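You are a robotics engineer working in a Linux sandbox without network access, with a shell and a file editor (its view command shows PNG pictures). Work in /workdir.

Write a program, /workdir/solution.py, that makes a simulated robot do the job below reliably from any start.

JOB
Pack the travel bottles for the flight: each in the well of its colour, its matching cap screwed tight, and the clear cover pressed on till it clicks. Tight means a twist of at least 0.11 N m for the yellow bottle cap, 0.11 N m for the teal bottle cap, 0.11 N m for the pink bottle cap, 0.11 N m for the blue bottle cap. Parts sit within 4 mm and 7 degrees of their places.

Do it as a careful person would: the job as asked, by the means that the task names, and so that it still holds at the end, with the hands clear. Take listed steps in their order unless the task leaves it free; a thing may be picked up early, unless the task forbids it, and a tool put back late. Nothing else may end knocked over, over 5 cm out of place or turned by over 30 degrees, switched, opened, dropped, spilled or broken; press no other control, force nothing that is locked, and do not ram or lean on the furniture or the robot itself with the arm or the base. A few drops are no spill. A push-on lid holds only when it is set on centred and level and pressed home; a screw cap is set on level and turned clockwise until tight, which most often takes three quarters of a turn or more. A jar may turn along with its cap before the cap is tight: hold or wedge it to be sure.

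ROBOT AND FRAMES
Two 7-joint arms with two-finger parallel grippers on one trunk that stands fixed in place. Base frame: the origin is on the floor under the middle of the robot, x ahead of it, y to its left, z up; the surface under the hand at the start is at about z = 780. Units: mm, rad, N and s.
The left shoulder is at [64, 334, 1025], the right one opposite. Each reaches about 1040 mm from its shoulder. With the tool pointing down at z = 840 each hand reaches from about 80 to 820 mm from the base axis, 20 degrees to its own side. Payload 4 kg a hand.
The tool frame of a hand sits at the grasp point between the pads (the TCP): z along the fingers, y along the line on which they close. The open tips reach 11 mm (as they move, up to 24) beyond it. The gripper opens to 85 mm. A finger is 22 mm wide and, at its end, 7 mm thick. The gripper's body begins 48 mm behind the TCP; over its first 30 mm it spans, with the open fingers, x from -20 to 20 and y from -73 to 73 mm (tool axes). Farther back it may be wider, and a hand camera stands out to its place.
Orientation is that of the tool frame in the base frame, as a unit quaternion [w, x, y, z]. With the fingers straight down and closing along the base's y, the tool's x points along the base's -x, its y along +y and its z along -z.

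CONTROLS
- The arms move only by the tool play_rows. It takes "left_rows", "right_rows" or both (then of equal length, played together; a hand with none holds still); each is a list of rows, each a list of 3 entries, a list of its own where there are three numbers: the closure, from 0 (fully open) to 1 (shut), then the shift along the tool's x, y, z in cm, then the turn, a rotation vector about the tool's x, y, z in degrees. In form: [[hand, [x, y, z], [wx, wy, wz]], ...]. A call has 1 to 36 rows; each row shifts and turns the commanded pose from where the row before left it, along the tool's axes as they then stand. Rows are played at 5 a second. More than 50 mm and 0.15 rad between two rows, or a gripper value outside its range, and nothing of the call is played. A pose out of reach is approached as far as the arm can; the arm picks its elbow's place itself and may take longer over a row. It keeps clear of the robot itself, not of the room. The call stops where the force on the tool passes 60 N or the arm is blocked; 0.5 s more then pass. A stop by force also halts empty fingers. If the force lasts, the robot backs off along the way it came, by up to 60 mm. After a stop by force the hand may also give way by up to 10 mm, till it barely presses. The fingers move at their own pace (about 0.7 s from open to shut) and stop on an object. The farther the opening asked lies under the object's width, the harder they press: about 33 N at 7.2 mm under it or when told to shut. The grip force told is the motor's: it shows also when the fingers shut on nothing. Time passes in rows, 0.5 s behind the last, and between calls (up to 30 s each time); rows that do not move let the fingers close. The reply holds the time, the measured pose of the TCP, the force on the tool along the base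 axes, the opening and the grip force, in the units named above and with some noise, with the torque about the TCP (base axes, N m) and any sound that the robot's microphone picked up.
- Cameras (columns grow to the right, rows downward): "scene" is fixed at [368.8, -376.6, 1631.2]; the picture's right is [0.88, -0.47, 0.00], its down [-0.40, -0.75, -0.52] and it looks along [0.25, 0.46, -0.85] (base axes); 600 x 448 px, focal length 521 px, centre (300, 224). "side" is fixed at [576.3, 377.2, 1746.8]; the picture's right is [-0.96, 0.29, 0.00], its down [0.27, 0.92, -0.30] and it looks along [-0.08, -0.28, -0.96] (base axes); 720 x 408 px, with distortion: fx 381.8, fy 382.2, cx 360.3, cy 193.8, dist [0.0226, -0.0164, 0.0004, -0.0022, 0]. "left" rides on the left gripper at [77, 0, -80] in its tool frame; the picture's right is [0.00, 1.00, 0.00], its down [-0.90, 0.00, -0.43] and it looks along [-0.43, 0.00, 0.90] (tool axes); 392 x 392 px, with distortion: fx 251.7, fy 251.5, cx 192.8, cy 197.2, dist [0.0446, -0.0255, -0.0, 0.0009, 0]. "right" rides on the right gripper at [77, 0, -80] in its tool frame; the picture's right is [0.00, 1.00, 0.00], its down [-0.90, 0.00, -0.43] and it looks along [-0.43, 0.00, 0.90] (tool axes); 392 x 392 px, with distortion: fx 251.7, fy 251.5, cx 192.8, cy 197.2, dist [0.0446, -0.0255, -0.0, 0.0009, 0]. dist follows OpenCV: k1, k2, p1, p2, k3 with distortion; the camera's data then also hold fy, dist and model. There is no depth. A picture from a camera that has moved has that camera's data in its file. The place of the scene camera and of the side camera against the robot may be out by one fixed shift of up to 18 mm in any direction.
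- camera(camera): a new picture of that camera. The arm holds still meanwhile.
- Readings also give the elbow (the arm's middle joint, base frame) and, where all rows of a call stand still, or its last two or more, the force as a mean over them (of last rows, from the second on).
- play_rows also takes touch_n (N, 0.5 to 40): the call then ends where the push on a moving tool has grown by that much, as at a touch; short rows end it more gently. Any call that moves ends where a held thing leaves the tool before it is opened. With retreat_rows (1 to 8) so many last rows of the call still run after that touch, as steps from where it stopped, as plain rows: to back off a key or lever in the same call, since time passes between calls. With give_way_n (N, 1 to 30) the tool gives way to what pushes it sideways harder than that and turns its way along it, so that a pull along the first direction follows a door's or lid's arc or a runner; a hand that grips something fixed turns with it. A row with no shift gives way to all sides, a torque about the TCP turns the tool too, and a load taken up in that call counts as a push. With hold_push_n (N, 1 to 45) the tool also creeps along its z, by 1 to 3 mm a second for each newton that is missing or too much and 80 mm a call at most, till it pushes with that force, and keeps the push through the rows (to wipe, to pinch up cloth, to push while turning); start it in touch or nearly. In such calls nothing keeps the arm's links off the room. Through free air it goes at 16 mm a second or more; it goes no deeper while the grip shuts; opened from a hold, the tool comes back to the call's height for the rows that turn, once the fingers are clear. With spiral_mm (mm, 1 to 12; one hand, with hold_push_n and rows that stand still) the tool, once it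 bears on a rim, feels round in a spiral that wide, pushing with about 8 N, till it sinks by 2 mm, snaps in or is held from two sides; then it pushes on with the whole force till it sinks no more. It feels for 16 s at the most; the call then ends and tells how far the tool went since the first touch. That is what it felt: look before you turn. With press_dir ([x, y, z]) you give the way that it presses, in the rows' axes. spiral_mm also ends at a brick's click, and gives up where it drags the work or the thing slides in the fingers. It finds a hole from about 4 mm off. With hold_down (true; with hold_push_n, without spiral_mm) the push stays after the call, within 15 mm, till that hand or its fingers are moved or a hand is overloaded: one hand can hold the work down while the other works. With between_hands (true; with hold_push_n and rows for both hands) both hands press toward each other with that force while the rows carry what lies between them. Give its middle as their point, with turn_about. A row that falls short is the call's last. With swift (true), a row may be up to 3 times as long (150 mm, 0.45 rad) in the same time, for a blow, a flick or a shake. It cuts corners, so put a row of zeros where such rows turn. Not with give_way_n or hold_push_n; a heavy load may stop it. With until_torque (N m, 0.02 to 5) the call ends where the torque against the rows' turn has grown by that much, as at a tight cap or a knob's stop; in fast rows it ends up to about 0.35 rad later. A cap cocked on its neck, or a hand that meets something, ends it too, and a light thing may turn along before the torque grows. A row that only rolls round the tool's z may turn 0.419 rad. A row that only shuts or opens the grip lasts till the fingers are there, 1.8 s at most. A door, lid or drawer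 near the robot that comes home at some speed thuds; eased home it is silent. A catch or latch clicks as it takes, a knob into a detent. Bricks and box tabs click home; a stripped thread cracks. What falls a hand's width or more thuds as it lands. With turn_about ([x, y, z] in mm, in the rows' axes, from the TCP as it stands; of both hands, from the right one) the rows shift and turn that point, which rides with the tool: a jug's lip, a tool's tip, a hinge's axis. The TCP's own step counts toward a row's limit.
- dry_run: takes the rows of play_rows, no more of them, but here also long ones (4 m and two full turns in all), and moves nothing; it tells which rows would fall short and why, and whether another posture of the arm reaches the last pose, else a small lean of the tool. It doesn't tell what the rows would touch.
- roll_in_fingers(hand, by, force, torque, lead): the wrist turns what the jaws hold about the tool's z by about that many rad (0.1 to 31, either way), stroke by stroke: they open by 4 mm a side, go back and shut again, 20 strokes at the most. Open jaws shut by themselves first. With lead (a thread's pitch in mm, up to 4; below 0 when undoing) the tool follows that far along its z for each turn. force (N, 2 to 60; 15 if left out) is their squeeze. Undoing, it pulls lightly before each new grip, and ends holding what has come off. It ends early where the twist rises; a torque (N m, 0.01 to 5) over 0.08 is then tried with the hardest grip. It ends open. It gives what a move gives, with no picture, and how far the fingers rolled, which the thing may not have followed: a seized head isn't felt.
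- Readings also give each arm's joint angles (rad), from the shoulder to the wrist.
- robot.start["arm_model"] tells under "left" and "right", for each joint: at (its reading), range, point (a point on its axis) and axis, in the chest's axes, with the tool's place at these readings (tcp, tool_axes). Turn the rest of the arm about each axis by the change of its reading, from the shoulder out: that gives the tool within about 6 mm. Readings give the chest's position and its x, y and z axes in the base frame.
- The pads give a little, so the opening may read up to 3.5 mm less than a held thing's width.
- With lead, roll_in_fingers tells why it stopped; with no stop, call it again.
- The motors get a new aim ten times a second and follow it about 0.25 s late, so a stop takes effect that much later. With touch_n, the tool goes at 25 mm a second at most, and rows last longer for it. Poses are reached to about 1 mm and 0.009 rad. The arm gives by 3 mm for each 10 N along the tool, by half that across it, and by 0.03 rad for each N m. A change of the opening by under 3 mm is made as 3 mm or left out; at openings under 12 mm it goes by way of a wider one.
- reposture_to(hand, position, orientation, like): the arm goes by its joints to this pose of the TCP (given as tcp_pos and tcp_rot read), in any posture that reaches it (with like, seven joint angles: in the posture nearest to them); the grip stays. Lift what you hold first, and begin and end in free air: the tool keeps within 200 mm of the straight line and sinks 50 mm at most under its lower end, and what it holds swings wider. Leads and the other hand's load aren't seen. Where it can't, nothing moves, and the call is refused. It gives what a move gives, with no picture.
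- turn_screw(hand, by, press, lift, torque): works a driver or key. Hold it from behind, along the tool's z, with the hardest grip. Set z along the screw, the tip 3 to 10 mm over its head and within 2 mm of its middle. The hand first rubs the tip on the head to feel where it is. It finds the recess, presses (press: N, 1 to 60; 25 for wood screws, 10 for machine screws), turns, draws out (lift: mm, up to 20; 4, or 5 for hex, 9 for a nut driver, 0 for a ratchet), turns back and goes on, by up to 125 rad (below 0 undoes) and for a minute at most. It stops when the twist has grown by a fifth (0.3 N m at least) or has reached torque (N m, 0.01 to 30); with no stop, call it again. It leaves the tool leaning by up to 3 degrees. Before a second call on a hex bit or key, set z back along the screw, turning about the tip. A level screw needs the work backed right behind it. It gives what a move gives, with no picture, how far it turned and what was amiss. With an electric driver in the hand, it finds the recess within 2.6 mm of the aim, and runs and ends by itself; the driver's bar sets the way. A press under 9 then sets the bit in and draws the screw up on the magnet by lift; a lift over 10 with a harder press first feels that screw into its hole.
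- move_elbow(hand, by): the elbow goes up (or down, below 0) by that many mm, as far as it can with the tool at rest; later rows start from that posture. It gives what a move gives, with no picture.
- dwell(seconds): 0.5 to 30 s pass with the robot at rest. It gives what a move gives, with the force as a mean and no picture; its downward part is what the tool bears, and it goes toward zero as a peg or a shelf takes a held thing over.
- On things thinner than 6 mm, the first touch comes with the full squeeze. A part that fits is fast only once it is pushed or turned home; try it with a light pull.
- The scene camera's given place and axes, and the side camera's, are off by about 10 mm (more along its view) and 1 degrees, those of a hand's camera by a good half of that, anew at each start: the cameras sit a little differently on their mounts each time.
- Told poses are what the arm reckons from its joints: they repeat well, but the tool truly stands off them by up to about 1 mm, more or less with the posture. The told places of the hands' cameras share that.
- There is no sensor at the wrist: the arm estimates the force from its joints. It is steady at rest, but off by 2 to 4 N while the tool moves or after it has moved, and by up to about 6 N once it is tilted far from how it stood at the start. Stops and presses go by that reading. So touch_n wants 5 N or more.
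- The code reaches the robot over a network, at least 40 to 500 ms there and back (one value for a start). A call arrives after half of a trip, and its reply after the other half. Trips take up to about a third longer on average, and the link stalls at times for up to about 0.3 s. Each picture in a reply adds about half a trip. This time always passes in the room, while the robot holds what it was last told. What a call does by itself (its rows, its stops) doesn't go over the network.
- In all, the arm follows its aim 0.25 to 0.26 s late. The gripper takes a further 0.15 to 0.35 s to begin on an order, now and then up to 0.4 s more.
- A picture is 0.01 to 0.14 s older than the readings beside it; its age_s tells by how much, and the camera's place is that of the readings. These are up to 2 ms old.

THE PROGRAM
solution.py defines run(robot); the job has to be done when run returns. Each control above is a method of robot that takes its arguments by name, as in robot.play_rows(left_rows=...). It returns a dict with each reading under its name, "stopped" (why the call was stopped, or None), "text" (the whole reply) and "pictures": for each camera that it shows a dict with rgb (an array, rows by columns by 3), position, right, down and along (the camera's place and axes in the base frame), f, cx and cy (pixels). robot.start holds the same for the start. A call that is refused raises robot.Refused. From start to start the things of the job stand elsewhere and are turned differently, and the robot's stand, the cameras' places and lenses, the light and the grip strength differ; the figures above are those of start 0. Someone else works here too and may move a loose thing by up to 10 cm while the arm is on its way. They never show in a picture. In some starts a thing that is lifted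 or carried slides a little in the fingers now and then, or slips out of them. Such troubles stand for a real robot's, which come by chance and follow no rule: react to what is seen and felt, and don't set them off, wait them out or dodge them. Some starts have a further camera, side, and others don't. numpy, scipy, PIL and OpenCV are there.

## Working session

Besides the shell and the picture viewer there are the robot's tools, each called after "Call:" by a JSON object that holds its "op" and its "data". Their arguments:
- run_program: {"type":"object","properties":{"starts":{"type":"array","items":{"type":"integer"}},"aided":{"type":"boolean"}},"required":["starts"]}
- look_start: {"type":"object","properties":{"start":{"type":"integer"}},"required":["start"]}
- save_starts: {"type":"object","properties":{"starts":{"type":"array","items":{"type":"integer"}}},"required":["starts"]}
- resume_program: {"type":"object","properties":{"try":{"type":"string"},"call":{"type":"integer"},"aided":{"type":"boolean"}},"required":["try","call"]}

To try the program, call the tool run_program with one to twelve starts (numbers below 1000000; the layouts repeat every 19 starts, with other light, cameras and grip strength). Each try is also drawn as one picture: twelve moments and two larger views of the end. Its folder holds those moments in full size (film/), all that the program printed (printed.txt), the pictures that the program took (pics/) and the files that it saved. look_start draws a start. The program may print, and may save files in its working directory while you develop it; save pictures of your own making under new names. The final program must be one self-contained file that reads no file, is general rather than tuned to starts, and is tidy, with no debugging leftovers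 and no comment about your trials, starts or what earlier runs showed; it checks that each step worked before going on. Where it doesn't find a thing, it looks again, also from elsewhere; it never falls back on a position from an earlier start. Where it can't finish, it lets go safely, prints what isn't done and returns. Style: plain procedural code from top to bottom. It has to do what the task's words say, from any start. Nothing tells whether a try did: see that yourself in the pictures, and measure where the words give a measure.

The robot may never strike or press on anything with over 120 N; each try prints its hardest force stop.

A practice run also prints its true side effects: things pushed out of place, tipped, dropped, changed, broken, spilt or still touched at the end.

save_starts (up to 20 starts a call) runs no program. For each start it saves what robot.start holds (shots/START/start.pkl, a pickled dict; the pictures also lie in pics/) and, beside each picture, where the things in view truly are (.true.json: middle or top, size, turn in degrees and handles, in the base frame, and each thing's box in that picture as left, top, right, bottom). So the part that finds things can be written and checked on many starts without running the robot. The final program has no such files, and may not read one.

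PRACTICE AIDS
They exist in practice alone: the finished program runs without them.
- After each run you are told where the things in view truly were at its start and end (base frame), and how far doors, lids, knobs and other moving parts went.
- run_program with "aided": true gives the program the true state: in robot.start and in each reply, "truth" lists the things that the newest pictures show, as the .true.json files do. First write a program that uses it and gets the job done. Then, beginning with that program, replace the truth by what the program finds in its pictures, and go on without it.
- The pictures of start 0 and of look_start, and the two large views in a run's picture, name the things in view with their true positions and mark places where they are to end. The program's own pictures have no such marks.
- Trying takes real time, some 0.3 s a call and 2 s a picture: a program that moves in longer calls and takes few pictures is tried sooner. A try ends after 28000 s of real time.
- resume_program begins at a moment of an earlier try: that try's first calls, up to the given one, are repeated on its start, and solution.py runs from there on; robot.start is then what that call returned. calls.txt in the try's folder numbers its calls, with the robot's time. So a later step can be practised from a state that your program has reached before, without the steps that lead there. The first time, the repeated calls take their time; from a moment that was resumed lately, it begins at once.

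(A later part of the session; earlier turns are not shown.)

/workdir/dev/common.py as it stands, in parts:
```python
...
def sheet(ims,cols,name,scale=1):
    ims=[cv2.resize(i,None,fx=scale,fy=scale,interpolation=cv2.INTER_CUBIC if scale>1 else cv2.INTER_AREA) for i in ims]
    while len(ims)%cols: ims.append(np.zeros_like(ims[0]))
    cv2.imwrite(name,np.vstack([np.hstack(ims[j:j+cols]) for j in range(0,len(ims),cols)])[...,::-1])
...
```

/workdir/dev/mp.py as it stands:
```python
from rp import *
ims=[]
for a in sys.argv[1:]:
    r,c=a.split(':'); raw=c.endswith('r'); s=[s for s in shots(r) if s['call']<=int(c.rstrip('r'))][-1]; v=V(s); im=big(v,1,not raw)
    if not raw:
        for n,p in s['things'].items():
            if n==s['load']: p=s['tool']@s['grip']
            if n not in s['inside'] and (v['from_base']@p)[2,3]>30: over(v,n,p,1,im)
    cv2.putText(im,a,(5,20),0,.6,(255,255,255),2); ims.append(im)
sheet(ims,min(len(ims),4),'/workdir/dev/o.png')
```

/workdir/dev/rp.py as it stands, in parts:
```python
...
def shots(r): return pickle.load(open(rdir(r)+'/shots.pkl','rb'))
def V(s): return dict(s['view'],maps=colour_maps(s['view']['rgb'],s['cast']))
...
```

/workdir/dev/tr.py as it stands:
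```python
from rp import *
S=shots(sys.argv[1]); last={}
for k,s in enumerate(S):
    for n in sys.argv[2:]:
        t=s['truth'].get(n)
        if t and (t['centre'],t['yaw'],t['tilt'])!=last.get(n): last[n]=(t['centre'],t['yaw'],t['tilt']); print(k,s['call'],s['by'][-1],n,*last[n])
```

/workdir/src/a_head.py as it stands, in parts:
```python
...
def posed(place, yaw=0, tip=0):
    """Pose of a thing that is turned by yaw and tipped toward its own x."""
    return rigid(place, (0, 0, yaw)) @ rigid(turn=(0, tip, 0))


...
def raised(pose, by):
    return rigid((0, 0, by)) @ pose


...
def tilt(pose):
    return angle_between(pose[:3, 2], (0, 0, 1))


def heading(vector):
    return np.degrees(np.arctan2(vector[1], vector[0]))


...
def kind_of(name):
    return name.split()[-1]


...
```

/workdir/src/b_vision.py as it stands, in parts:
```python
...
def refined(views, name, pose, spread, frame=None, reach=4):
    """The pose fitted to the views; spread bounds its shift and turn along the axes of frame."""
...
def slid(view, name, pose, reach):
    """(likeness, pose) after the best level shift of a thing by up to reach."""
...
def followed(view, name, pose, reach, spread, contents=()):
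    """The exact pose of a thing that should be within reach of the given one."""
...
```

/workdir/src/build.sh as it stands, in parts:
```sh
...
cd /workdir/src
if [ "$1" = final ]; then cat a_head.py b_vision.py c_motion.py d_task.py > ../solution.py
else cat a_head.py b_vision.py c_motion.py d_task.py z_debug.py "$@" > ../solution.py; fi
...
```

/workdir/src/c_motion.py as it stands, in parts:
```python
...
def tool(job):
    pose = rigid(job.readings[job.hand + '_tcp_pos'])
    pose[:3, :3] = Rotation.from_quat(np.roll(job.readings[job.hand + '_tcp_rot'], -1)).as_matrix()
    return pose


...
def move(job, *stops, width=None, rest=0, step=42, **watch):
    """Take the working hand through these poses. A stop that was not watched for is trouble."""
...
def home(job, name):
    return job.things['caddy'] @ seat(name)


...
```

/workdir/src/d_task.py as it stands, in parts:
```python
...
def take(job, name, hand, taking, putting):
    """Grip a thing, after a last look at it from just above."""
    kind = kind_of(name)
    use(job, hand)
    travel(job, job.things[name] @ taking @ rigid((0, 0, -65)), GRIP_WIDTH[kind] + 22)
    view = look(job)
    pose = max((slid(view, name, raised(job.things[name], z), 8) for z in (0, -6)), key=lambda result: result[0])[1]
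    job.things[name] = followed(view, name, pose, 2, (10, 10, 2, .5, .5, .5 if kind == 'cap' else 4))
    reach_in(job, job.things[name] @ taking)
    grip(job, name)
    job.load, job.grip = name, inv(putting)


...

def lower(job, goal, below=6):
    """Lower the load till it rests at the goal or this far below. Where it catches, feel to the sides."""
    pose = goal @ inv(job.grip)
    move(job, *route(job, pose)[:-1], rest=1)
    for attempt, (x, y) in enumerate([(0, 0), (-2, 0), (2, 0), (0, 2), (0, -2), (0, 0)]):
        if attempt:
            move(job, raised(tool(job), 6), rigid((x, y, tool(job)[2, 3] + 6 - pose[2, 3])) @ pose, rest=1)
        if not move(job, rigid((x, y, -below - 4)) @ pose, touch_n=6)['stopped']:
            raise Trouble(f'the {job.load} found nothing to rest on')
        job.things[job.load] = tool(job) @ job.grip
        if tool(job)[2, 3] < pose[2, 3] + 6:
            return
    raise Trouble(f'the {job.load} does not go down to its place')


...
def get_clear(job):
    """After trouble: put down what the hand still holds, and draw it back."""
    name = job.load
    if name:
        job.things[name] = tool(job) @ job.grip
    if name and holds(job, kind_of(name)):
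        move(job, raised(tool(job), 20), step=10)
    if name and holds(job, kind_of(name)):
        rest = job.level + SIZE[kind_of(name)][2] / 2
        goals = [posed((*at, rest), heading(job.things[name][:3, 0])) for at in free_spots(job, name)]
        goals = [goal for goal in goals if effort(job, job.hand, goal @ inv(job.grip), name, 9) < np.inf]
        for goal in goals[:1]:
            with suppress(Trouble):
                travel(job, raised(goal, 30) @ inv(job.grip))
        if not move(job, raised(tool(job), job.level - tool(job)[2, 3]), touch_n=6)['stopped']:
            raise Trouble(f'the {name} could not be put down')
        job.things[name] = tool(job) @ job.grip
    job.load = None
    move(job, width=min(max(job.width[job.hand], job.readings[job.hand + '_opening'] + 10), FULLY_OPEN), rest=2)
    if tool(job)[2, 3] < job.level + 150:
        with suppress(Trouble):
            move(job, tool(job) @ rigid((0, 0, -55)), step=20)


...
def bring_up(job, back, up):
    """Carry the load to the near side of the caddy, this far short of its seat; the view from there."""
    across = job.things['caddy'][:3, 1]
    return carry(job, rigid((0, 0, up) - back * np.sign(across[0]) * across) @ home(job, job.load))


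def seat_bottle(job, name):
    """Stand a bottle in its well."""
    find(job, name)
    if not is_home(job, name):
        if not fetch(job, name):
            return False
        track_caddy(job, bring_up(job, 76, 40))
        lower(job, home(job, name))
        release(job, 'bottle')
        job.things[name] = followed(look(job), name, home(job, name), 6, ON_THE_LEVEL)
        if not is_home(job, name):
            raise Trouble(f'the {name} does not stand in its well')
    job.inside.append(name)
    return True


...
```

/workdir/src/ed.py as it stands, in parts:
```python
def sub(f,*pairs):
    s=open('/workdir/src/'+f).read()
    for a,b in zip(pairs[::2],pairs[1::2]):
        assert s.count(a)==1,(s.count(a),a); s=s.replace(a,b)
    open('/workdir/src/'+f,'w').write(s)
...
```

```bash
cd /workdir/dev; for d in ../runs/032_*; do echo ${d##*start} $(grep TROUBLE $d/log.txt | sed -E 's/^ *([0-9]+) +[0-9.]+ TROUBLE (the )?/\1:/' | cut -c1-34 | tr '\n' '|'); done; ./lg 32_31 394 403; echo; ./lg 32_311 496 505; echo; ./lg 32_391 298 307; echo; ./lg 32_381 408 417
```

```text
31 131:yellow bottle does not go down|386:stopped in row 6 (right hand):|403:hand met something on its way |
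310 150:yellow bottle does not go down|268:stopped in row 9 (left hand): |408:stopped in row 10 (right hand)|483:stopped in row 9 (left hand): |526:cover does not go down to its |
311 80:stopped in row 10 (right hand):|155:stopped in row 11 (right hand)|178:blue bottle slipped out of the|370:fingers did not get the teal c|389:fingers did not get the teal c|505:hand met something on its way |
380
381 80:stopped in row 10 (right hand):|130:pink bottle does not go down t|417:fingers did not get the blue c|432:fingers did not get the blue c|449:fingers did not get the blue c|468:fingers did not get the blue c|566:stopped in row 1 (left hand): |
382
390 237:fingers did not get the teal c|337:stopped in row 5 (right hand):|
391 307:hand met something on its way |325:hand met something on its way |
397
398
41 82:stopped in row 1 (right hand): |
81 95:hand met something on its way d|186:yellow bottle is not to be see|218:yellow bottle is not to be see|250:yellow bottle is not to be see|288:yellow bottle is not to be see|552:pink cap does not show where i|598:pink cap is not to be seen|
395 see pink cap 0.83 [540.4 7. 790.1] tilt 0.0 yaw 7.7 ERR [1.4 -0. 0.1] T0 y126.0
398 see pink cap 0.97 [540.1 6.8 789. ] tilt 0.0 yaw 8.8 ERR [1.1 -0.2 -1. ] T0 y126.0
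398 plan pink cap 1 0.1s ('right', ([538.2, 5.3, 806.7, 38.8, -10. , 0. ]), ([693.9, -37.9, 903.3, 0. , -9.9, 0. ]))
402 follow pink cap 1.00 [1.7 1.7 3.3] [539.6 6.6 786.3] tilt 0.1 yaw 8.8 ERR [0.6 -0.4 -3.7] T0 y126.0
403 TROUBLE the hand met something on its way down

498 see pink cap 0.90 [483.7 59.7 788.6] tilt 0.3 yaw -88.3 ERR [1.7 0.7 -1.4] T0 y-104.0
498 plan pink cap 1 0.1s ('right', ([483.8, 59.6, 806.6, 46.7, -0.1, 0.3]), ([643.2, -138.2, 903.9, 0.3, -0. , 0. ]))
504 follow pink cap 0.82 [0.8 2. 1.6] [481. 57.8 784.2] tilt 0.3 yaw -88.3 ERR [-1. -1.2 -5.8] T0 y-104.0
505 TROUBLE the hand met something on its way down

300 see pink cap 0.93 [486. 147.3 789.5] tilt 0.3 yaw -90.8 ERR [-0. 0.3 -0.5] T0 y72.0
300 plan pink cap 1 0.1s ('right', ([486. , 147.3, 807.5, 44.2, 0.3, -0. ]), ([646. , -38.1, 903.1, -0.4, 0.1, 0. ]))
306 follow pink cap 0.89 [0.5 2.5 2.7] [485.2 146.5 786.2] tilt 0.3 yaw -90.8 ERR [-0.8 -0.5 -3.8] T0 y72.0
307 TROUBLE the hand met something on its way down

411 see blue cap 0.91 [499.7 -124. 793.1] tilt 24.0 yaw -179.5 ERR [-0.3 -0. -1.9] T26 y-166.0
411 plan blue cap 24 4.4s ('right', ([499.7, -124. , 811.1, 45. , 0. , -0. ]), ([440. , -150. , 816.3, 26.9, 0. , -0. ]))
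415 follow blue cap 0.79 [0.7 1.2 2.3] [498.1 -125.2 789.4] tilt 0.1 yaw -0.0 ERR [-1.9 -1.2 -5.6] T26 y-166.0
417 TROUBLE the fingers did not get the blue cap
```

```bash
cd /workdir/dev; ./lg 32_381 415 490 a | grep -B3 -E "TROUBLE|grip blue" | cut -c1-150; ./lg 32_311 360 392 a | grep -B3 -E "TROUBLE" | cut -c1-150;  ./lg 32_390 230 240 a | grep -B3 -E "TROUBLE" | cut -c1-150; python mp.py 32_381:415 32_381:430 32_311:368 32_390:235
```

```text
415 follow blue cap 0.79 [0.7 1.2 2.3] [498.1 -125.2 789.4] tilt 0.1 yaw -0.0 ERR [-1.9 -1.2 -5.6] T26 y-166.0
416 . r 3 {'touch_n': 10} [498.4 -124.8 809.7 44.8 0.1 0. ] w 51.5 F [-1.5 0. 5.8] Mz -0.08 
417 . r 2 [500. -125.4 812.5 45. -0.2 -0.4] w 33.5 F [0.2 -0.3 10.4] Mz -0.1 
417 TROUBLE the fingers did not get the blue cap
--
430 follow blue cap 0.78 [-0.2 0.7 1.9] [499.8 -125.8 790.6] tilt 0.1 yaw -0.0 ERR [-1.2 -0.8 -5.4] T28 y-162.0
431 . r 3 {'touch_n': 10} [499.9 -124.9 809.9 44.9 0. -0. ] w 50.8 F [-2.6 1.4 2.5] Mz -0.19 
432 . r 2 [501.8 -125.8 812.2 44.9 -0.2 -0.4] w 32.9 F [1.3 0.2 3.4] Mz -0.02 
432 TROUBLE the fingers did not get the blue cap
--
447 follow blue cap 0.72 [-1.1 -0.5 1.2] [498. -123.7 789.4] tilt 0.0 yaw -0.0 ERR [-2. 2.3 -5.6] T26 y-163.0
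448 . l 3 {'touch_n': 10} [498.4 -124.2 809.9 -74.9 -0. 0.3] w 50.8 F [-2.6 0.3 6.2] Mz 0.08 
449 . l 2 [500.5 -123.4 812.3 -74.8 -0.2 0.6] w 34.4 F [1.4 0.2 3.4] Mz 0.05 
449 TROUBLE the fingers did not get the blue cap
--
466 follow blue cap 0.70 [-1. -1. 1.1] [499.7 -123.5 790. ] tilt 0.0 yaw -0.0 ERR [-2.3 2.5 -6. ] T29 y-168.0
467 . l 3 {'touch_n': 10} [500.6 -123.2 809.8 -74.9 -0. 0.2] w 50.8 F [-3. -0.8 4.5] Mz 0.22 
468 . l 2 [502.5 -123. 812.1 -74.8 -0.1 0.6] w 34.1 F [-0.3 -0.9 6.3] Mz -0.02 
468 TROUBLE the fingers did not get the blue cap
368 follow teal cap 0.85 [0.6 0.8 1.2] [495.7 120.6 789. ] tilt 0.1 yaw -0.0 ERR [-2.3 -0.4 -6. ] T22 y-143.0
369 . r 3 {'touch_n': 10} [495.2 120.7 809.9 45.1 -0.2 -0.3] w 51.6 F [-0.7 -0.4 5.5] Mz -0.1 
370 . r 2 [498. 119.6 812.5 45.2 -0.2 -0.4] w 33.1 F [1.9 -1.4 6.5] Mz -0.09 
370 TROUBLE the fingers did not get the teal cap
--
387 follow teal cap 0.86 [-0.1 1.5 1.2] [497.4 120.4 789.3] tilt 0.1 yaw 0.0 ERR [-1.6 -0.6 -5.7] T25 y-139.0
388 . r 3 {'touch_n': 10} [497.2 120.7 810. 45. -0.2 -0.1] w 51.1 F [-1.1 -1.2 3.4] Mz 0.11 
389 . r 2 [499.4 120.5 812.5 45. -0.4 -0.5] w 32.4 F [1.5 -0.5 6. ] Mz -0.16 
389 TROUBLE the fingers did not get the teal cap
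235 follow teal cap 0.91 [0.8 0.9 1.8] [407.2 84.7 786.5] tilt 0.1 yaw -92.4 ERR [0.2 -0.3 -3.5] T0 y103.0
236 . r 3 {'touch_n': 10} [405.9 82.7 804.5 42.5 -9.9 0.1] w 51.2 F [1.4 0.9 1.2] Mz 0.15 
237 . r 2 [406.1 82.5 805.9 42.5 -10. 0.1] w 15.3 F [3.3 1.7 2.3] Mz 0.15 
237 TROUBLE the fingers did not get the teal cap
```

View /workdir/dev/o.png

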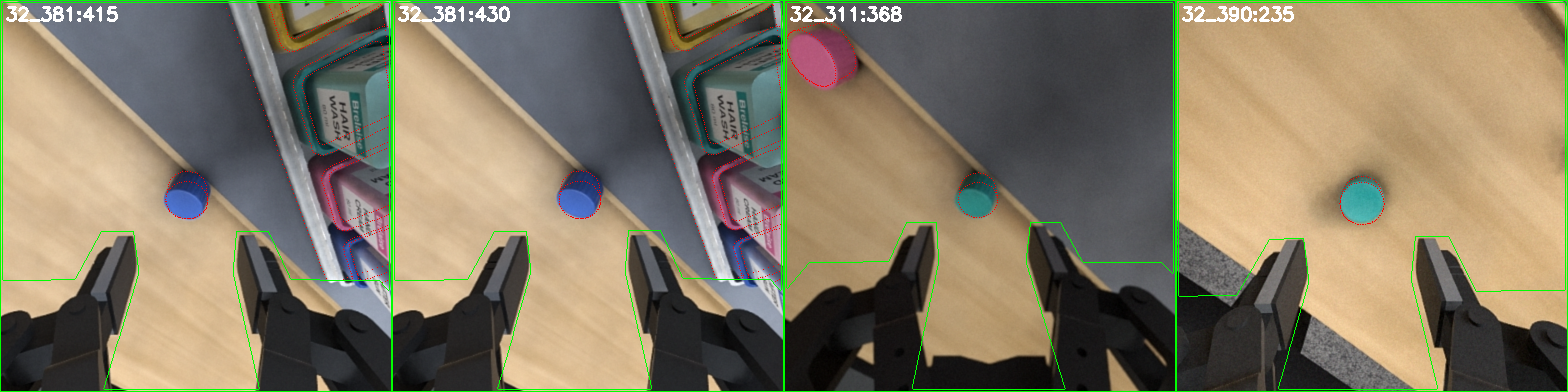

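```bash
cd /workdir/dev; python tr.py 32_390 "teal cap" | head -5; cat > k6.py <<'E'
from rp import *
from multiprocessing import Pool
def go(d):
    r=d.split('/')[-1]; out=[]; log=open(d+'/log.txt').read().split('\n')
    fo={int(l.split()[0]):' '.join(l.split('follow ')[1].split()[:2]) for l in log if 'follow ' in l}
    for s in shots(r):
        if s['by'][-1]!='take' or s['call'] not in fo: continue
        n=fo[s['call']]
        if n.startswith('cover'): n='cover'
        t=s['truth'][n]; v=V(s); kind=kind_of(n); res=[s['things'][n][:3,3]-t['centre']]
        for zs,sz in ((0,),2),((0,-6),2),((0,),1):
            p=max((slid(v,n,raised(s['things'][n],z),8) for z in zs),key=lambda r:r[0])[1]
            try: res.append(followed(v,n,p,2,(10,10,sz,.5,.5,.5 if kind=='cap' else 4))[:3,3]-t['centre'])
            except Trouble: res.append(np.full(3,np.nan))
        cls=kind+(' high' if kind=='cap' and t['centre'][2]>805 else ' askew' if 8<t['tilt']%90<82 else '')
        out.append((cls,f"{r[1:3]}_{r[9:]}:{s['call']} z{t['centre'][2]} T{t['tilt']}",np.array(res)))
    return out
with Pool(2) as P: R=sum(P.map(go,sorted(glob.glob('../runs/02[789]_*')+glob.glob('../runs/03[012]_*'))),[])
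for c in sorted({r[0] for r in R}):
    X=np.array([r[2] for r in R if r[0]==c]); print(c,len(X))
    for k in range(X.shape[1]): print('  ',k,np.isnan(X[:,k,0]).sum(),'z',np.nanpercentile(X[:,k,2],[0,5,50,95,100]),'xy',np.nanpercentile(norm(X[:,k,:2],axis=1),[50,95,100]))
for c,s,x in R:
    if not abs(x[1,2])<5: print(c,s,x[:,2])
E
time python k6.py
```

```text
0 7 look_at teal cap [549.0, 75.0, 794.0] 103.0 20
43 221 carry teal cap [399.0, 91.0, 819.0] 102.0 25
44 229 look_at teal cap [407.0, 85.0, 790.0] 103.0 0
46 243 look_at teal cap [351.0, 85.0, 790.0] 104.0 0
50 263 carry teal cap [629.0, -124.0, 915.0] 55.0 1
bottle 268
   0 0 z [-8.6 -2.1  0.7  2.2  3.3] xy [ 1.   2.5 33.5]
   1 0 z [-9.1 -1.3  0.3  1.6  2.2] xy [ 1.   2.6 34.7]
   2 0 z [-14.6  -2.2   0.1   1.6   2.2] xy [ 1.1  2.6 34.7]
   3 0 z [-8.7 -1.3  0.4  1.9  2.5] xy [ 1.   2.8 34.7]
bottle askew 36
   0 0 z [-21.6 -18.5  -5.    1.8   4.5] xy [ 3.1 36.  37.2]
   1 2 z [-19.9 -17.8  -3.2   0.2   1.5] xy [ 4.9 35.1 35.9]
   2 0 z [-19.9 -19.2  -4.2   0.1   1.5] xy [ 6.9 35.1 35.9]
   3 2 z [-21.1 -18.4  -3.6   1.8   2.7] xy [ 5.9 35.2 35.9]
cap 195
   0 0 z [-11.2  -3.6  -0.2   2.3   4.1] xy [  0.7   2.  598.1]
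   1 0 z [-12.1  -2.8  -0.7   1.5   2.8] xy [  0.9   3.  598. ]
   2 0 z [-13.7  -4.9  -2.4   1.2   2.4] xy [  1.2   3.  598. ]
   3 0 z [-11.   -3.1  -0.5   1.8   3.5] xy [  0.9   3.  598. ]
cap askew 43
   0 0 z [-2.8 -1.7 -0.6  1.1  1.4] xy [0.9 2.  2.3]
   1 0 z [-1.2 -0.9 -0.1  1.1  2.2] xy [1.4 2.4 2.7]
   2 0 z [-6.  -5.7 -3.2  1.   1.2] xy [1.4 3.  3.5]
   3 0 z [-2.  -1.2 -0.4  1.2  1.4] xy [1.4 2.4 2.5]
cap high 5
   0 0 z [-120.3 -119.2 -112.9  -14.5  -11.1] xy [  2.4  89.8 107.7]
   1 0 z [-122.9 -121.2 -113.2  -13.6   -9.6] xy [  5.7  87.6 104.8]
   2 0 z [-126.1 -124.1 -114.5  -14.6   -9.6] xy [  5.7  87.6 104.8]
   3 0 z [-121.2 -119.9 -113.   -14.4  -10.9] xy [  6.6  87.6 104.8]
cover 42
   0 0 z [-2.  -1.4  0.3  5.7  6.1] xy [0.8 2.7 3.2]
   1 1 z [-0.8 -0.3  0.8  1.9  2.8] xy [0.8 2.  4.2]
   2 0 z [-2.9 -0.5  0.7  1.9  2.8] xy [ 0.8  2.5 51.9]
   3 3 z [-0.8 -0.4  0.7  1.9  2.8] xy [0.8 1.6 2.5]
bottle askew 28_327:97 z840.0 T72 [-12.5   nan -18.5   nan]
bottle askew 28_327:196 z840.0 T67 [-12.7 -12.7 -12.7 -12.7]
cap high 28_327:635 z913.0 T0 [-112.9 -113.2 -116.2 -113. ]
cap 28_327:878 z799.0 T0 [ -9.7 -12.1 -13.7 -11. ]
bottle askew 28_337:95 z840.0 T73 [-12.  -13.2 -17.6 -12.4]
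bottle askew 28_337:202 z840.0 T70 [-11.9 -13.1 -17.2 -12.4]
bottle askew 28_337:362 z840.0 T74 [-10.7  -9.8  -9.8 -10.5]
bottle 28_337:378 z839.0 T90 [-8.  -8.8 -8.8 -8.3]
bottle 28_337:394 z839.0 T90 [-8.4 -7.8 -7.8 -8.1]
bottle askew 28_339:97 z840.0 T65 [-11.4 -11.4 -11.4 -11.4]
bottle askew 28_339:263 z840.0 T74 [-8.6 -7.9 -7.9 -8.6]
bottle 28_339:279 z839.0 T90 [ -8.6  -9.1 -14.6  -8.7]
bottle 28_339:295 z839.0 T90 [-7.5 -7.8 -7.8 -7.7]
bottle 28_339:311 z839.0 T90 [-8.5 -7.3 -7.3 -8. ]
bottle askew 28_346:159 z840.0 T66 [-13.5 -13.9 -19.7 -13.6]
bottle askew 28_346:280 z840.0 T69 [-14.5   nan -19.    nan]
bottle askew 28_346:296 z840.0 T77 [-21.6 -19.9 -19.9 -21.1]
bottle askew 28_346:310 z840.0 T78 [-13.5 -15.3 -18.  -14.1]
bottle askew 28_356:270 z840.0 T69 [-11.3 -11.4 -11.4 -11.3]
bottle askew 28_356:284 z840.0 T73 [-13.1 -12.8 -19.  -13. ]
bottle askew 28_356:300 z840.0 T73 [-19.6 -18.3 -18.3 -19.2]
bottle askew 28_356:316 z840.0 T69 [-18.2 -17.6 -17.6 -18. ]
bottle askew 28_356:352 z840.0 T71 [ -7.4  -5.7 -14.   -7.3]
bottle askew 28_356:476 z840.0 T70 [ -9.1 -10.4 -10.4  -9.6]
cap high 30_327:373 z914.0 T0 [-120.3 -122.9 -126.1 -121.2]
cap high 30_327:461 z806.0 T106 [-11.1  -9.6  -9.6 -10.9]
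cap 30_337:524 z804.0 T90 [-11.2  -9.5  -9.5 -10.8]
cap high 30_337:562 z820.0 T178 [-28.3 -29.5 -34.7 -28.6]
cap high 30_339:660 z915.0 T0 [-114.9 -114.5 -114.5 -114.8]
cover 31_337:308 z823.0 T90 [ 5.9  nan -2.9  nan]
real	0m40.266s
user	1m10.043s
sys	0m2.915s
```

Call:
{"op": "save_starts", "data": {"starts": [400,401,402,403,404,405,406,407,408,409,410,411,412,413,414,415,416,417,418,419]}}

```text
shots/400: start.pkl, pics/000_scene.true.json, pics/000_right.true.json, pics/000_left.true.json, pics/000_side.true.json
shots/401: start.pkl, pics/000_scene.true.json, pics/000_right.true.json, pics/000_left.true.json, pics/000_side.true.json
shots/402: start.pkl, pics/000_scene.true.json, pics/000_right.true.json, pics/000_left.true.json, pics/000_side.true.json
shots/403: start.pkl, pics/000_scene.true.json, pics/000_right.true.json, pics/000_left.true.json, pics/000_side.true.json
shots/404: start.pkl, pics/000_scene.true.json, pics/000_right.true.json, pics/000_left.true.json, pics/000_side.true.json
shots/405: start.pkl, pics/000_scene.true.json, pics/000_right.true.json, pics/000_left.true.json, pics/000_side.true.json
shots/406: start.pkl, pics/000_scene.true.json, pics/000_right.true.json, pics/000_left.true.json, pics/000_side.true.json
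shots/407: start.pkl, pics/000_scene.true.json, pics/000_right.true.json, pics/000_left.true.json, pics/000_side.true.json
shots/408: start.pkl, pics/000_scene.true.json, pics/000_right.true.json, pics/000_left.true.json, pics/000_side.true.json
shots/409: start.pkl, pics/000_scene.true.json, pics/000_right.true.json, pics/000_left.true.json, pics/000_side.true.json
shots/410: start.pkl, pics/000_scene.true.json, pics/000_right.true.json, pics/000_left.true.json, pics/000_side.true.json
shots/411: start.pkl, pics/000_scene.true.json, pics/000_right.true.json, pics/000_left.true.json, pics/000_side.true.json
shots/412: start.pkl, pics/000_scene.true.json, pics/000_right.true.json, pics/000_left.true.json, pics/000_side.true.json
shots/413: start.pkl, pics/000_scene.true.json, pics/000_right.true.json, pics/000_left.true.json, pics/000_side.true.json
shots/414: start.pkl, pics/000_scene.true.json, pics/000_right.true.json, pics/000_left.true.json, pics/000_side.true.json
shots/415: start.pkl, pics/000_scene.true.json, pics/000_right.true.json, pics/000_left.true.json, pics/000_side.true.json
shots/416: start.pkl, pics/000_scene.true.json, pics/000_right.true.json, pics/000_left.true.json, pics/000_side.true.json
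shots/417: start.pkl, pics/000_scene.true.json, pics/000_right.true.json, pics/000_left.true.json, pics/000_side.true.json
shots/418: start.pkl, pics/000_scene.true.json, pics/000_right.true.json, pics/000_left.true.json, pics/000_side.true.json
shots/419: start.pkl, pics/000_scene.true.json, pics/000_right.true.json, pics/000_left.true.json, pics/000_side.true.json
```

Call:
{"op": "save_starts", "data": {"starts": [420,421,422,423,424,425,426,427,428,429,430,431,432,433,434,435,436,437,438,439]}}

```text
shots/420: start.pkl, pics/000_scene.true.json, pics/000_right.true.json, pics/000_left.true.json, pics/000_side.true.json
shots/421: start.pkl, pics/000_scene.true.json, pics/000_right.true.json, pics/000_left.true.json, pics/000_side.true.json
shots/422: start.pkl, pics/000_scene.true.json, pics/000_right.true.json, pics/000_left.true.json, pics/000_side.true.json
shots/423: start.pkl, pics/000_scene.true.json, pics/000_right.true.json, pics/000_left.true.json, pics/000_side.true.json
shots/424: start.pkl, pics/000_scene.true.json, pics/000_right.true.json, pics/000_left.true.json, pics/000_side.true.json
shots/425: start.pkl, pics/000_scene.true.json, pics/000_right.true.json, pics/000_left.true.json, pics/000_side.true.json
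shots/426: start.pkl, pics/000_scene.true.json, pics/000_right.true.json, pics/000_left.true.json, pics/000_side.true.json
shots/427: start.pkl, pics/000_scene.true.json, pics/000_right.true.json, pics/000_left.true.json, pics/000_side.true.json
shots/428: start.pkl, pics/000_scene.true.json, pics/000_right.true.json, pics/000_left.true.json, pics/000_side.true.json
shots/429: start.pkl, pics/000_scene.true.json, pics/000_right.true.json, pics/000_left.true.json, pics/000_side.true.json
shots/430: start.pkl, pics/000_scene.true.json, pics/000_right.true.json, pics/000_left.true.json, pics/000_side.true.json
shots/431: start.pkl, pics/000_scene.true.json, pics/000_right.true.json, pics/000_left.true.json, pics/000_side.true.json
shots/432: start.pkl, pics/000_scene.true.json, pics/000_right.true.json, pics/000_left.true.json, pics/000_side.true.json
shots/433: start.pkl, pics/000_scene.true.json, pics/000_right.true.json, pics/000_left.true.json, pics/000_side.true.json
shots/434: start.pkl, pics/000_scene.true.json, pics/000_right.true.json, pics/000_left.true.json, pics/000_side.true.json
shots/435: start.pkl, pics/000_scene.true.json, pics/000_right.true.json, pics/000_left.true.json, pics/000_side.true.json
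shots/436: start.pkl, pics/000_scene.true.json, pics/000_right.true.json, pics/000_left.true.json, pics/000_side.true.json
shots/437: start.pkl, pics/000_scene.true.json, pics/000_right.true.json, pics/000_left.true.json, pics/000_side.true.json
shots/438: start.pkl, pics/000_scene.true.json, pics/000_right.true.json, pics/000_left.true.json, pics/000_side.true.json
shots/439: start.pkl, pics/000_scene.true.json, pics/000_right.true.json, pics/000_left.true.json, pics/000_side.true.json
```

Call:
{"op": "save_starts", "data": {"starts": [440,441,442,443,444,445,446,447,448,449,450,451,452,453,454,455,456,457,458,459]}}

```text
shots/440: start.pkl, pics/000_scene.true.json, pics/000_right.true.json, pics/000_left.true.json, pics/000_side.true.json
shots/441: start.pkl, pics/000_scene.true.json, pics/000_right.true.json, pics/000_left.true.json, pics/000_side.true.json
shots/442: start.pkl, pics/000_scene.true.json, pics/000_right.true.json, pics/000_left.true.json, pics/000_side.true.json
shots/443: start.pkl, pics/000_scene.true.json, pics/000_right.true.json, pics/000_left.true.json, pics/000_side.true.json
shots/444: start.pkl, pics/000_scene.true.json, pics/000_right.true.json, pics/000_left.true.json, pics/000_side.true.json
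shots/445: start.pkl, pics/000_scene.true.json, pics/000_right.true.json, pics/000_left.true.json, pics/000_side.true.json
shots/446: start.pkl, pics/000_scene.true.json, pics/000_right.true.json, pics/000_left.true.json, pics/000_side.true.json
shots/447: start.pkl, pics/000_scene.true.json, pics/000_right.true.json, pics/000_left.true.json, pics/000_side.true.json
shots/448: start.pkl, pics/000_scene.true.json, pics/000_right.true.json, pics/000_left.true.json, pics/000_side.true.json
shots/449: start.pkl, pics/000_scene.true.json, pics/000_right.true.json, pics/000_left.true.json, pics/000_side.true.json
shots/450: start.pkl, pics/000_scene.true.json, pics/000_right.true.json, pics/000_left.true.json, pics/000_side.true.json
shots/451: start.pkl, pics/000_scene.true.json, pics/000_right.true.json, pics/000_left.true.json, pics/000_side.true.json
shots/452: start.pkl, pics/000_scene.true.json, pics/000_right.true.json, pics/000_left.true.json, pics/000_side.true.json
shots/453: start.pkl, pics/000_scene.true.json, pics/000_right.true.json, pics/000_left.true.json, pics/000_side.true.json
shots/454: start.pkl, pics/000_scene.true.json, pics/000_right.true.json, pics/000_left.true.json, pics/000_side.true.json
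shots/455: start.pkl, pics/000_scene.true.json, pics/000_right.true.json, pics/000_left.true.json, pics/000_side.true.json
shots/456: start.pkl, pics/000_scene.true.json, pics/000_right.true.json, pics/000_left.true.json, pics/000_side.true.json
shots/457: start.pkl, pics/000_scene.true.json, pics/000_right.true.json, pics/000_left.true.json, pics/000_side.true.json
shots/458: start.pkl, pics/000_scene.true.json, pics/000_right.true.json, pics/000_left.true.json, pics/000_side.true.json
shots/459: start.pkl, pics/000_scene.true.json, pics/000_right.true.json, pics/000_left.true.json, pics/000_side.true.json
```

Call:
{"op": "save_starts", "data": {"starts": [460,461,462,463,464,465,466,467,468,469,470,471,472,473,474,475,476,477,478,479]}}

```text
shots/460: start.pkl, pics/000_scene.true.json, pics/000_right.true.json, pics/000_left.true.json, pics/000_side.true.json
shots/461: start.pkl, pics/000_scene.true.json, pics/000_right.true.json, pics/000_left.true.json, pics/000_side.true.json
shots/462: start.pkl, pics/000_scene.true.json, pics/000_right.true.json, pics/000_left.true.json, pics/000_side.true.json
shots/463: start.pkl, pics/000_scene.true.json, pics/000_right.true.json, pics/000_left.true.json, pics/000_side.true.json
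shots/464: start.pkl, pics/000_scene.true.json, pics/000_right.true.json, pics/000_left.true.json, pics/000_side.true.json
shots/465: start.pkl, pics/000_scene.true.json, pics/000_right.true.json, pics/000_left.true.json, pics/000_side.true.json
shots/466: start.pkl, pics/000_scene.true.json, pics/000_right.true.json, pics/000_left.true.json, pics/000_side.true.json
shots/467: start.pkl, pics/000_scene.true.json, pics/000_right.true.json, pics/000_left.true.json, pics/000_side.true.json
shots/468: start.pkl, pics/000_scene.true.json, pics/000_right.true.json, pics/000_left.true.json, pics/000_side.true.json
shots/469: start.pkl, pics/000_scene.true.json, pics/000_right.true.json, pics/000_left.true.json, pics/000_side.true.json
shots/470: start.pkl, pics/000_scene.true.json, pics/000_right.true.json, pics/000_left.true.json, pics/000_side.true.json
shots/471: start.pkl, pics/000_scene.true.json, pics/000_right.true.json, pics/000_left.true.json, pics/000_side.true.json
shots/472: start.pkl, pics/000_scene.true.json, pics/000_right.true.json, pics/000_left.true.json, pics/000_side.true.json
shots/473: start.pkl, pics/000_scene.true.json, pics/000_right.true.json, pics/000_left.true.json, pics/000_side.true.json
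shots/474: start.pkl, pics/000_scene.true.json, pics/000_right.true.json, pics/000_left.true.json, pics/000_side.true.json
shots/475: start.pkl, pics/000_scene.true.json, pics/000_right.true.json, pics/000_left.true.json, pics/000_side.true.json
shots/476: start.pkl, pics/000_scene.true.json, pics/000_right.true.json, pics/000_left.true.json, pics/000_side.true.json
shots/477: start.pkl, pics/000_scene.true.json, pics/000_right.true.json, pics/000_left.true.json, pics/000_side.true.json
shots/478: start.pkl, pics/000_scene.true.json, pics/000_right.true.json, pics/000_left.true.json, pics/000_side.true.json
shots/479: start.pkl, pics/000_scene.true.json, pics/000_right.true.json, pics/000_left.true.json, pics/000_side.true.json
```

```bash
cd /workdir/dev; python - <<'E'
import cv2,numpy as np
from common import sheet
ims=[]
for s in range(400,480):
    im=cv2.imread(f'../shots/{s}/pics/000_scene.png')[...,::-1]; im=cv2.resize(im,(190,140),interpolation=cv2.INTER_AREA); cv2.putText(im,str(s),(3,14),0,.5,(255,0,0),2); ims.append(im)
sheet(ims,10,'o.png')
E
```

```text
(no output)
```

View /workdir/dev/o.png

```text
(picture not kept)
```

```bash
cd /workdir/src; cat ed.py; diff -q . ../bak/src32; python - <<'E'
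from ed import *
sub('d_task.py', """    pose = max((slid(view, name, raised(job.things[name], z), 8) for z in (0, -6)), key=lambda result: result[0])[1]
""", """    drops = (0, 6) if kind == 'cover' else (0,)     # the cover is sought on the board, but may lie beside it
    pose = max((slid(view, name, raised(job.things[name], -drop), 8) for drop in drops), key=lambda one: one[0])[1]
""")
sub('d_task.py', '''def lower(job, goal, below=6):
    """Lower the load till it rests at the goal or this far below. Where it catches, feel to the sides."""''',
'''def lower(job, goal, below=6, above=6):
    """Lower the load till it rests within this much of the goal. Where it catches, feel to the sides."""''')
sub('d_task.py', "if tool(job)[2, 3] < pose[2, 3] + 6:", "if tool(job)[2, 3] < pose[2, 3] + above:")
sub('d_task.py', """bring_up(job, 76, 40))
        lower(job, home(job, name))""", """bring_up(job, 76, 44))
        lower(job, home(job, name), above=15)""")
sub('d_task.py', """        move(job, raised(tool(job), 20), step=10)
    if name and""", """        move(job, raised(tool(job), 20), step=10)
        job.grip = inv(tool(job)) @ job.things[name]    # to be safe, reckon that it hangs that much lower
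    if name and""")
E
diff d_task.py ../bak/src32/d_task.py | wc -l
cd ../dev; cat > k7.py <<'E'
from rp import *
from multiprocessing import Pool
SL=(0,5,11,17)
def go(d):
    r=d.split('/')[-1]; out=[]
    for s in shots(r):
        if s['by'][-1]!='carry' or s['load'] not in s['truth']: continue
        n=s['load']; t=s['truth'][n]; v=V(s); T=s['tool']; pads=posed(T[:3,3],heading(T[:3,0])); name='held bottle' if kind_of(n)=='bottle' else n
        fits=[refined([v],name,raised(T@s['grip'],-sl),(.5,1,4,.1,.1,.2),pads,5) for sl in SL]
        out.append((kind_of(n),f"{r[1:3]}_{r[9:]}:{s['call']} T{t['tilt']}/{tilt(T@s['grip']):.0f}",np.array([f[0] for f in fits]),np.array([f[1][2,3]-t['centre'][2] for f in fits]),(T@s['grip'])[2,3]-t['centre'][2]))
    return out
with Pool(2) as P: R=sum(P.map(go,sorted(glob.glob('../runs/02[467]_*')+glob.glob('../runs/032_*'))),[])
pickle.dump(R,open('k7.pkl','wb'))
for c in 'bottle','cap','cover':
    X=[r for r in R if r[0]==c]; print(c,len(X),'true slide',np.percentile([r[4] for r in X],[0,5,50,95,99,100]))
    for r in X:
        if r[2].argmax()>1 and abs(r[3][r[2].argmax()]-r[3][r[2][:2].argmax()])>2 or r[4]>8: print('  ',r[1],(r[2]*100).round(),r[3],round(r[4],1))
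E
time python k7.py
```

```text
def sub(f,*pairs):
    s=open('/workdir/src/'+f).read()
    for a,b in zip(pairs[::2],pairs[1::2]):
        assert s.count(a)==1,(s.count(a),a); s=s.replace(a,b)
    open('/workdir/src/'+f,'w').write(s)
def func(f,name,new):
    import re
    s=open('/workdir/src/'+f).read(); a=s.index('\ndef '+name+'(')+1; m=re.search(r'\n\n\n',s[a:]); b=a+m.start() if m else len(s.rstrip())
    open('/workdir/src/'+f,'w').write(s[:a]+new.strip('\n')+s[b:] if new.strip() else s[:a]+s[b+3:])
Only in .: t_ledge.py
23
bottle 202 true slide [-12.2  -1.7   0.6   3.1  16.   46.4]
   24_212:213 T87/90 [28. 28. 43. 31.] [ -0.9  -1.   -9.3 -16. ] 1.8
   24_214:286 T0/0 [35. 35. 35. 31.] [  0.3   0.3  -4.8 -12.2] 1.7
   24_216:159 T0/0 [42. 42. 50. 37.] [ -0.4  -0.5  -4.  -11.6] 1.6
   24_221:260 T39/0 [ 9. 11. 11. 11.] [ -1.7  -6.6 -11.9 -15.4] 0.6
   24_221:361 T0/0 [38. 37. 44. 26.] [  1.    0.   -3.8 -12.2] 2.2
   24_222:207 T90/90 [44. 43. 45. 12.] [ -1.4  -3.8  -6.7 -18.3] -0.6
   24_222:246 T1/0 [37. 37. 35. 42.] [ -0.3  -0.3  -5.8 -17.5] 0.8
   24_222:324 T1/0 [34. 31. 28. 35.] [  0.2  -1.9 -12.  -18. ] 0.3
   26_212:139 T0/0 [36. 32. 39. 36.] [ -0.7  -6.   -9.1 -13.8] 0.2
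   26_215:204 T67/0 [ 8. 10. 13. 14.] [-14.7 -20.8 -23.4 -27. ] -12.2
   26_215:348 T0/0 [37. 38. 37. 38.] [ -1.   -5.  -12.1 -19.3] -0.8
   26_215:367 T0/0 [40. 41. 48. 33.] [ -1.   -1.   -5.5 -19.4] 0.1
   26_219:142 T0/0 [36. 36. 48. 18.] [ -1.1  -1.2  -5.9 -17.6] 1.3
   27_310:81 T2/0 [34. 34. 47. 47.] [ 0.1 -0.  -6.8 -6.9] 3.6
   32_31:81 T0/0 [43. 43. 44. 44.] [-1.1 -1.2 -8.8 -8.9] -0.1
   32_31:100 T0/0 [50. 50. 55. 31.] [ -1.2  -1.3  -4.8 -18. ] 0.4
   32_31:119 T20/0 [16. 17. 16. 23.] [21.3  6.6  5.2 -1.2] 16.7
   32_31:183 T90/90 [33. 34. 48. 33.] [ -1.2  -1.3  -6.6 -17.7] -0.9
   32_310:100 T0/0 [50. 50. 39. 56.] [-1.5 -1.6 -2.6 -5.4] 1.0
   32_381:118 T4/0 [17. 13. 38. 38.] [15.7  9.7 -7.4 -7.5] 16.1
   32_390:140 T0/0 [45. 45. 49. 24.] [  0.3   0.3  -4.  -17.9] 1.5
   32_391:81 T0/0 [43. 43. 48. 56.] [-1.6 -1.7 -4.5 -5.5] 0.5
   32_391:100 T1/0 [39. 36. 40. 20.] [ -0.6  -2.9  -5.3 -12.8] -0.3
   32_398:119 T1/0 [37. 36. 38. 16.] [  0.8  -4.   -4.2 -17.4] 2.3
   32_41:81 T0/0 [18. 22. 24. 23.] [46.6 33.1 30.8 27.5] 46.4
   32_41:120 T0/0 [32. 32. 32. 34.] [ -1.7  -1.8 -10.5 -10.7] 0.7
   32_41:139 T2/0 [35. 35. 46. 26.] [  1.5   1.2  -6.3 -15.1] 4.4
cap 241 true slide [ -4.9  -3.8  -0.3 116.8 123.4 127.2]
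   24_214:1005 T180/0 [64. 62. 60. 58.] [115.2 115.  114.9 114.7] 118.8
   24_214:1040 T180/0 [47. 50. 25. 25.] [116.4 116.2 107.5 107.1] 117.8
   24_214:1075 T180/0 [66. 65. 65. 64.] [116.5 116.5 116.4 116.3] 118.1
   24_214:1110 T180/0 [51. 52. 54. 21.] [116.8 116.7 116.6  99.3] 117.4
   24_216:547 T0/0 [63. 63. 63. 31.] [125.4 125.3 125.2 105.8] 126.5
   24_216:582 T0/0 [68. 67. 67. 20.] [126.8 126.8 126.7 102.9] 127.2
   24_216:617 T0/0 [69. 69. 69. 22.] [125.4 125.4 125.3 105.5] 126.6
   24_216:678 T0/90 [63. 65. 66. 68.] [31.3 31.2 31.1 30.9] 28.0
   24_216:696 T0/0 [70. 71. 72. 71.] [20.8 20.6 20.4 20.2] 23.9
   24_216:716 T0/0 [61. 60. 60. 17.] [120.5 120.4 120.3 100.8] 118.5
   24_216:1318 T180/0 [66. 66. 66. 25.] [116.3 116.2 116.1  97.5] 117.4
   24_221:872 T180/0 [64. 65. 67. 29.] [114.9 114.9 114.7  98.8] 116.6
   24_221:907 T180/0 [74. 75. 74. 20.] [115.5 115.4 115.3 107.7] 117.5
   24_221:942 T180/0 [68. 68. 68. 27.] [117.3 117.2 117.1  99. ] 118.0
   24_221:979 T180/0 [69. 69. 69. 22.] [115.1 115.1 115.  100.9] 116.8
   24_221:1018 T180/0 [68. 68. 68. 24.] [117.8 117.7 117.7  99.4] 118.6
   26_212:255 T33/0 [16. 14. 21. 23.] [ -5.   -5.2 -14.2 -14.6] -0.4
   27_307:195 T30/0 [12. 17. 18. 18.] [  4.4  -3.7 -15.  -15.3] 0.9
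   32_391:212 T32/0 [15. 13. 15. 15.] [ -3.3  -3.7 -15.8 -16.2] -1.3
cover 29 true slide [-1.6 -0.5  1.2  7.4 13.5 15.7]
   32_310:514 T0/0 [ 9. 10. 10.  8.] [10.9 10.4 10.   0.6] 15.7
real	0m40.206s
user	1m6.713s
sys	0m2.193s
```

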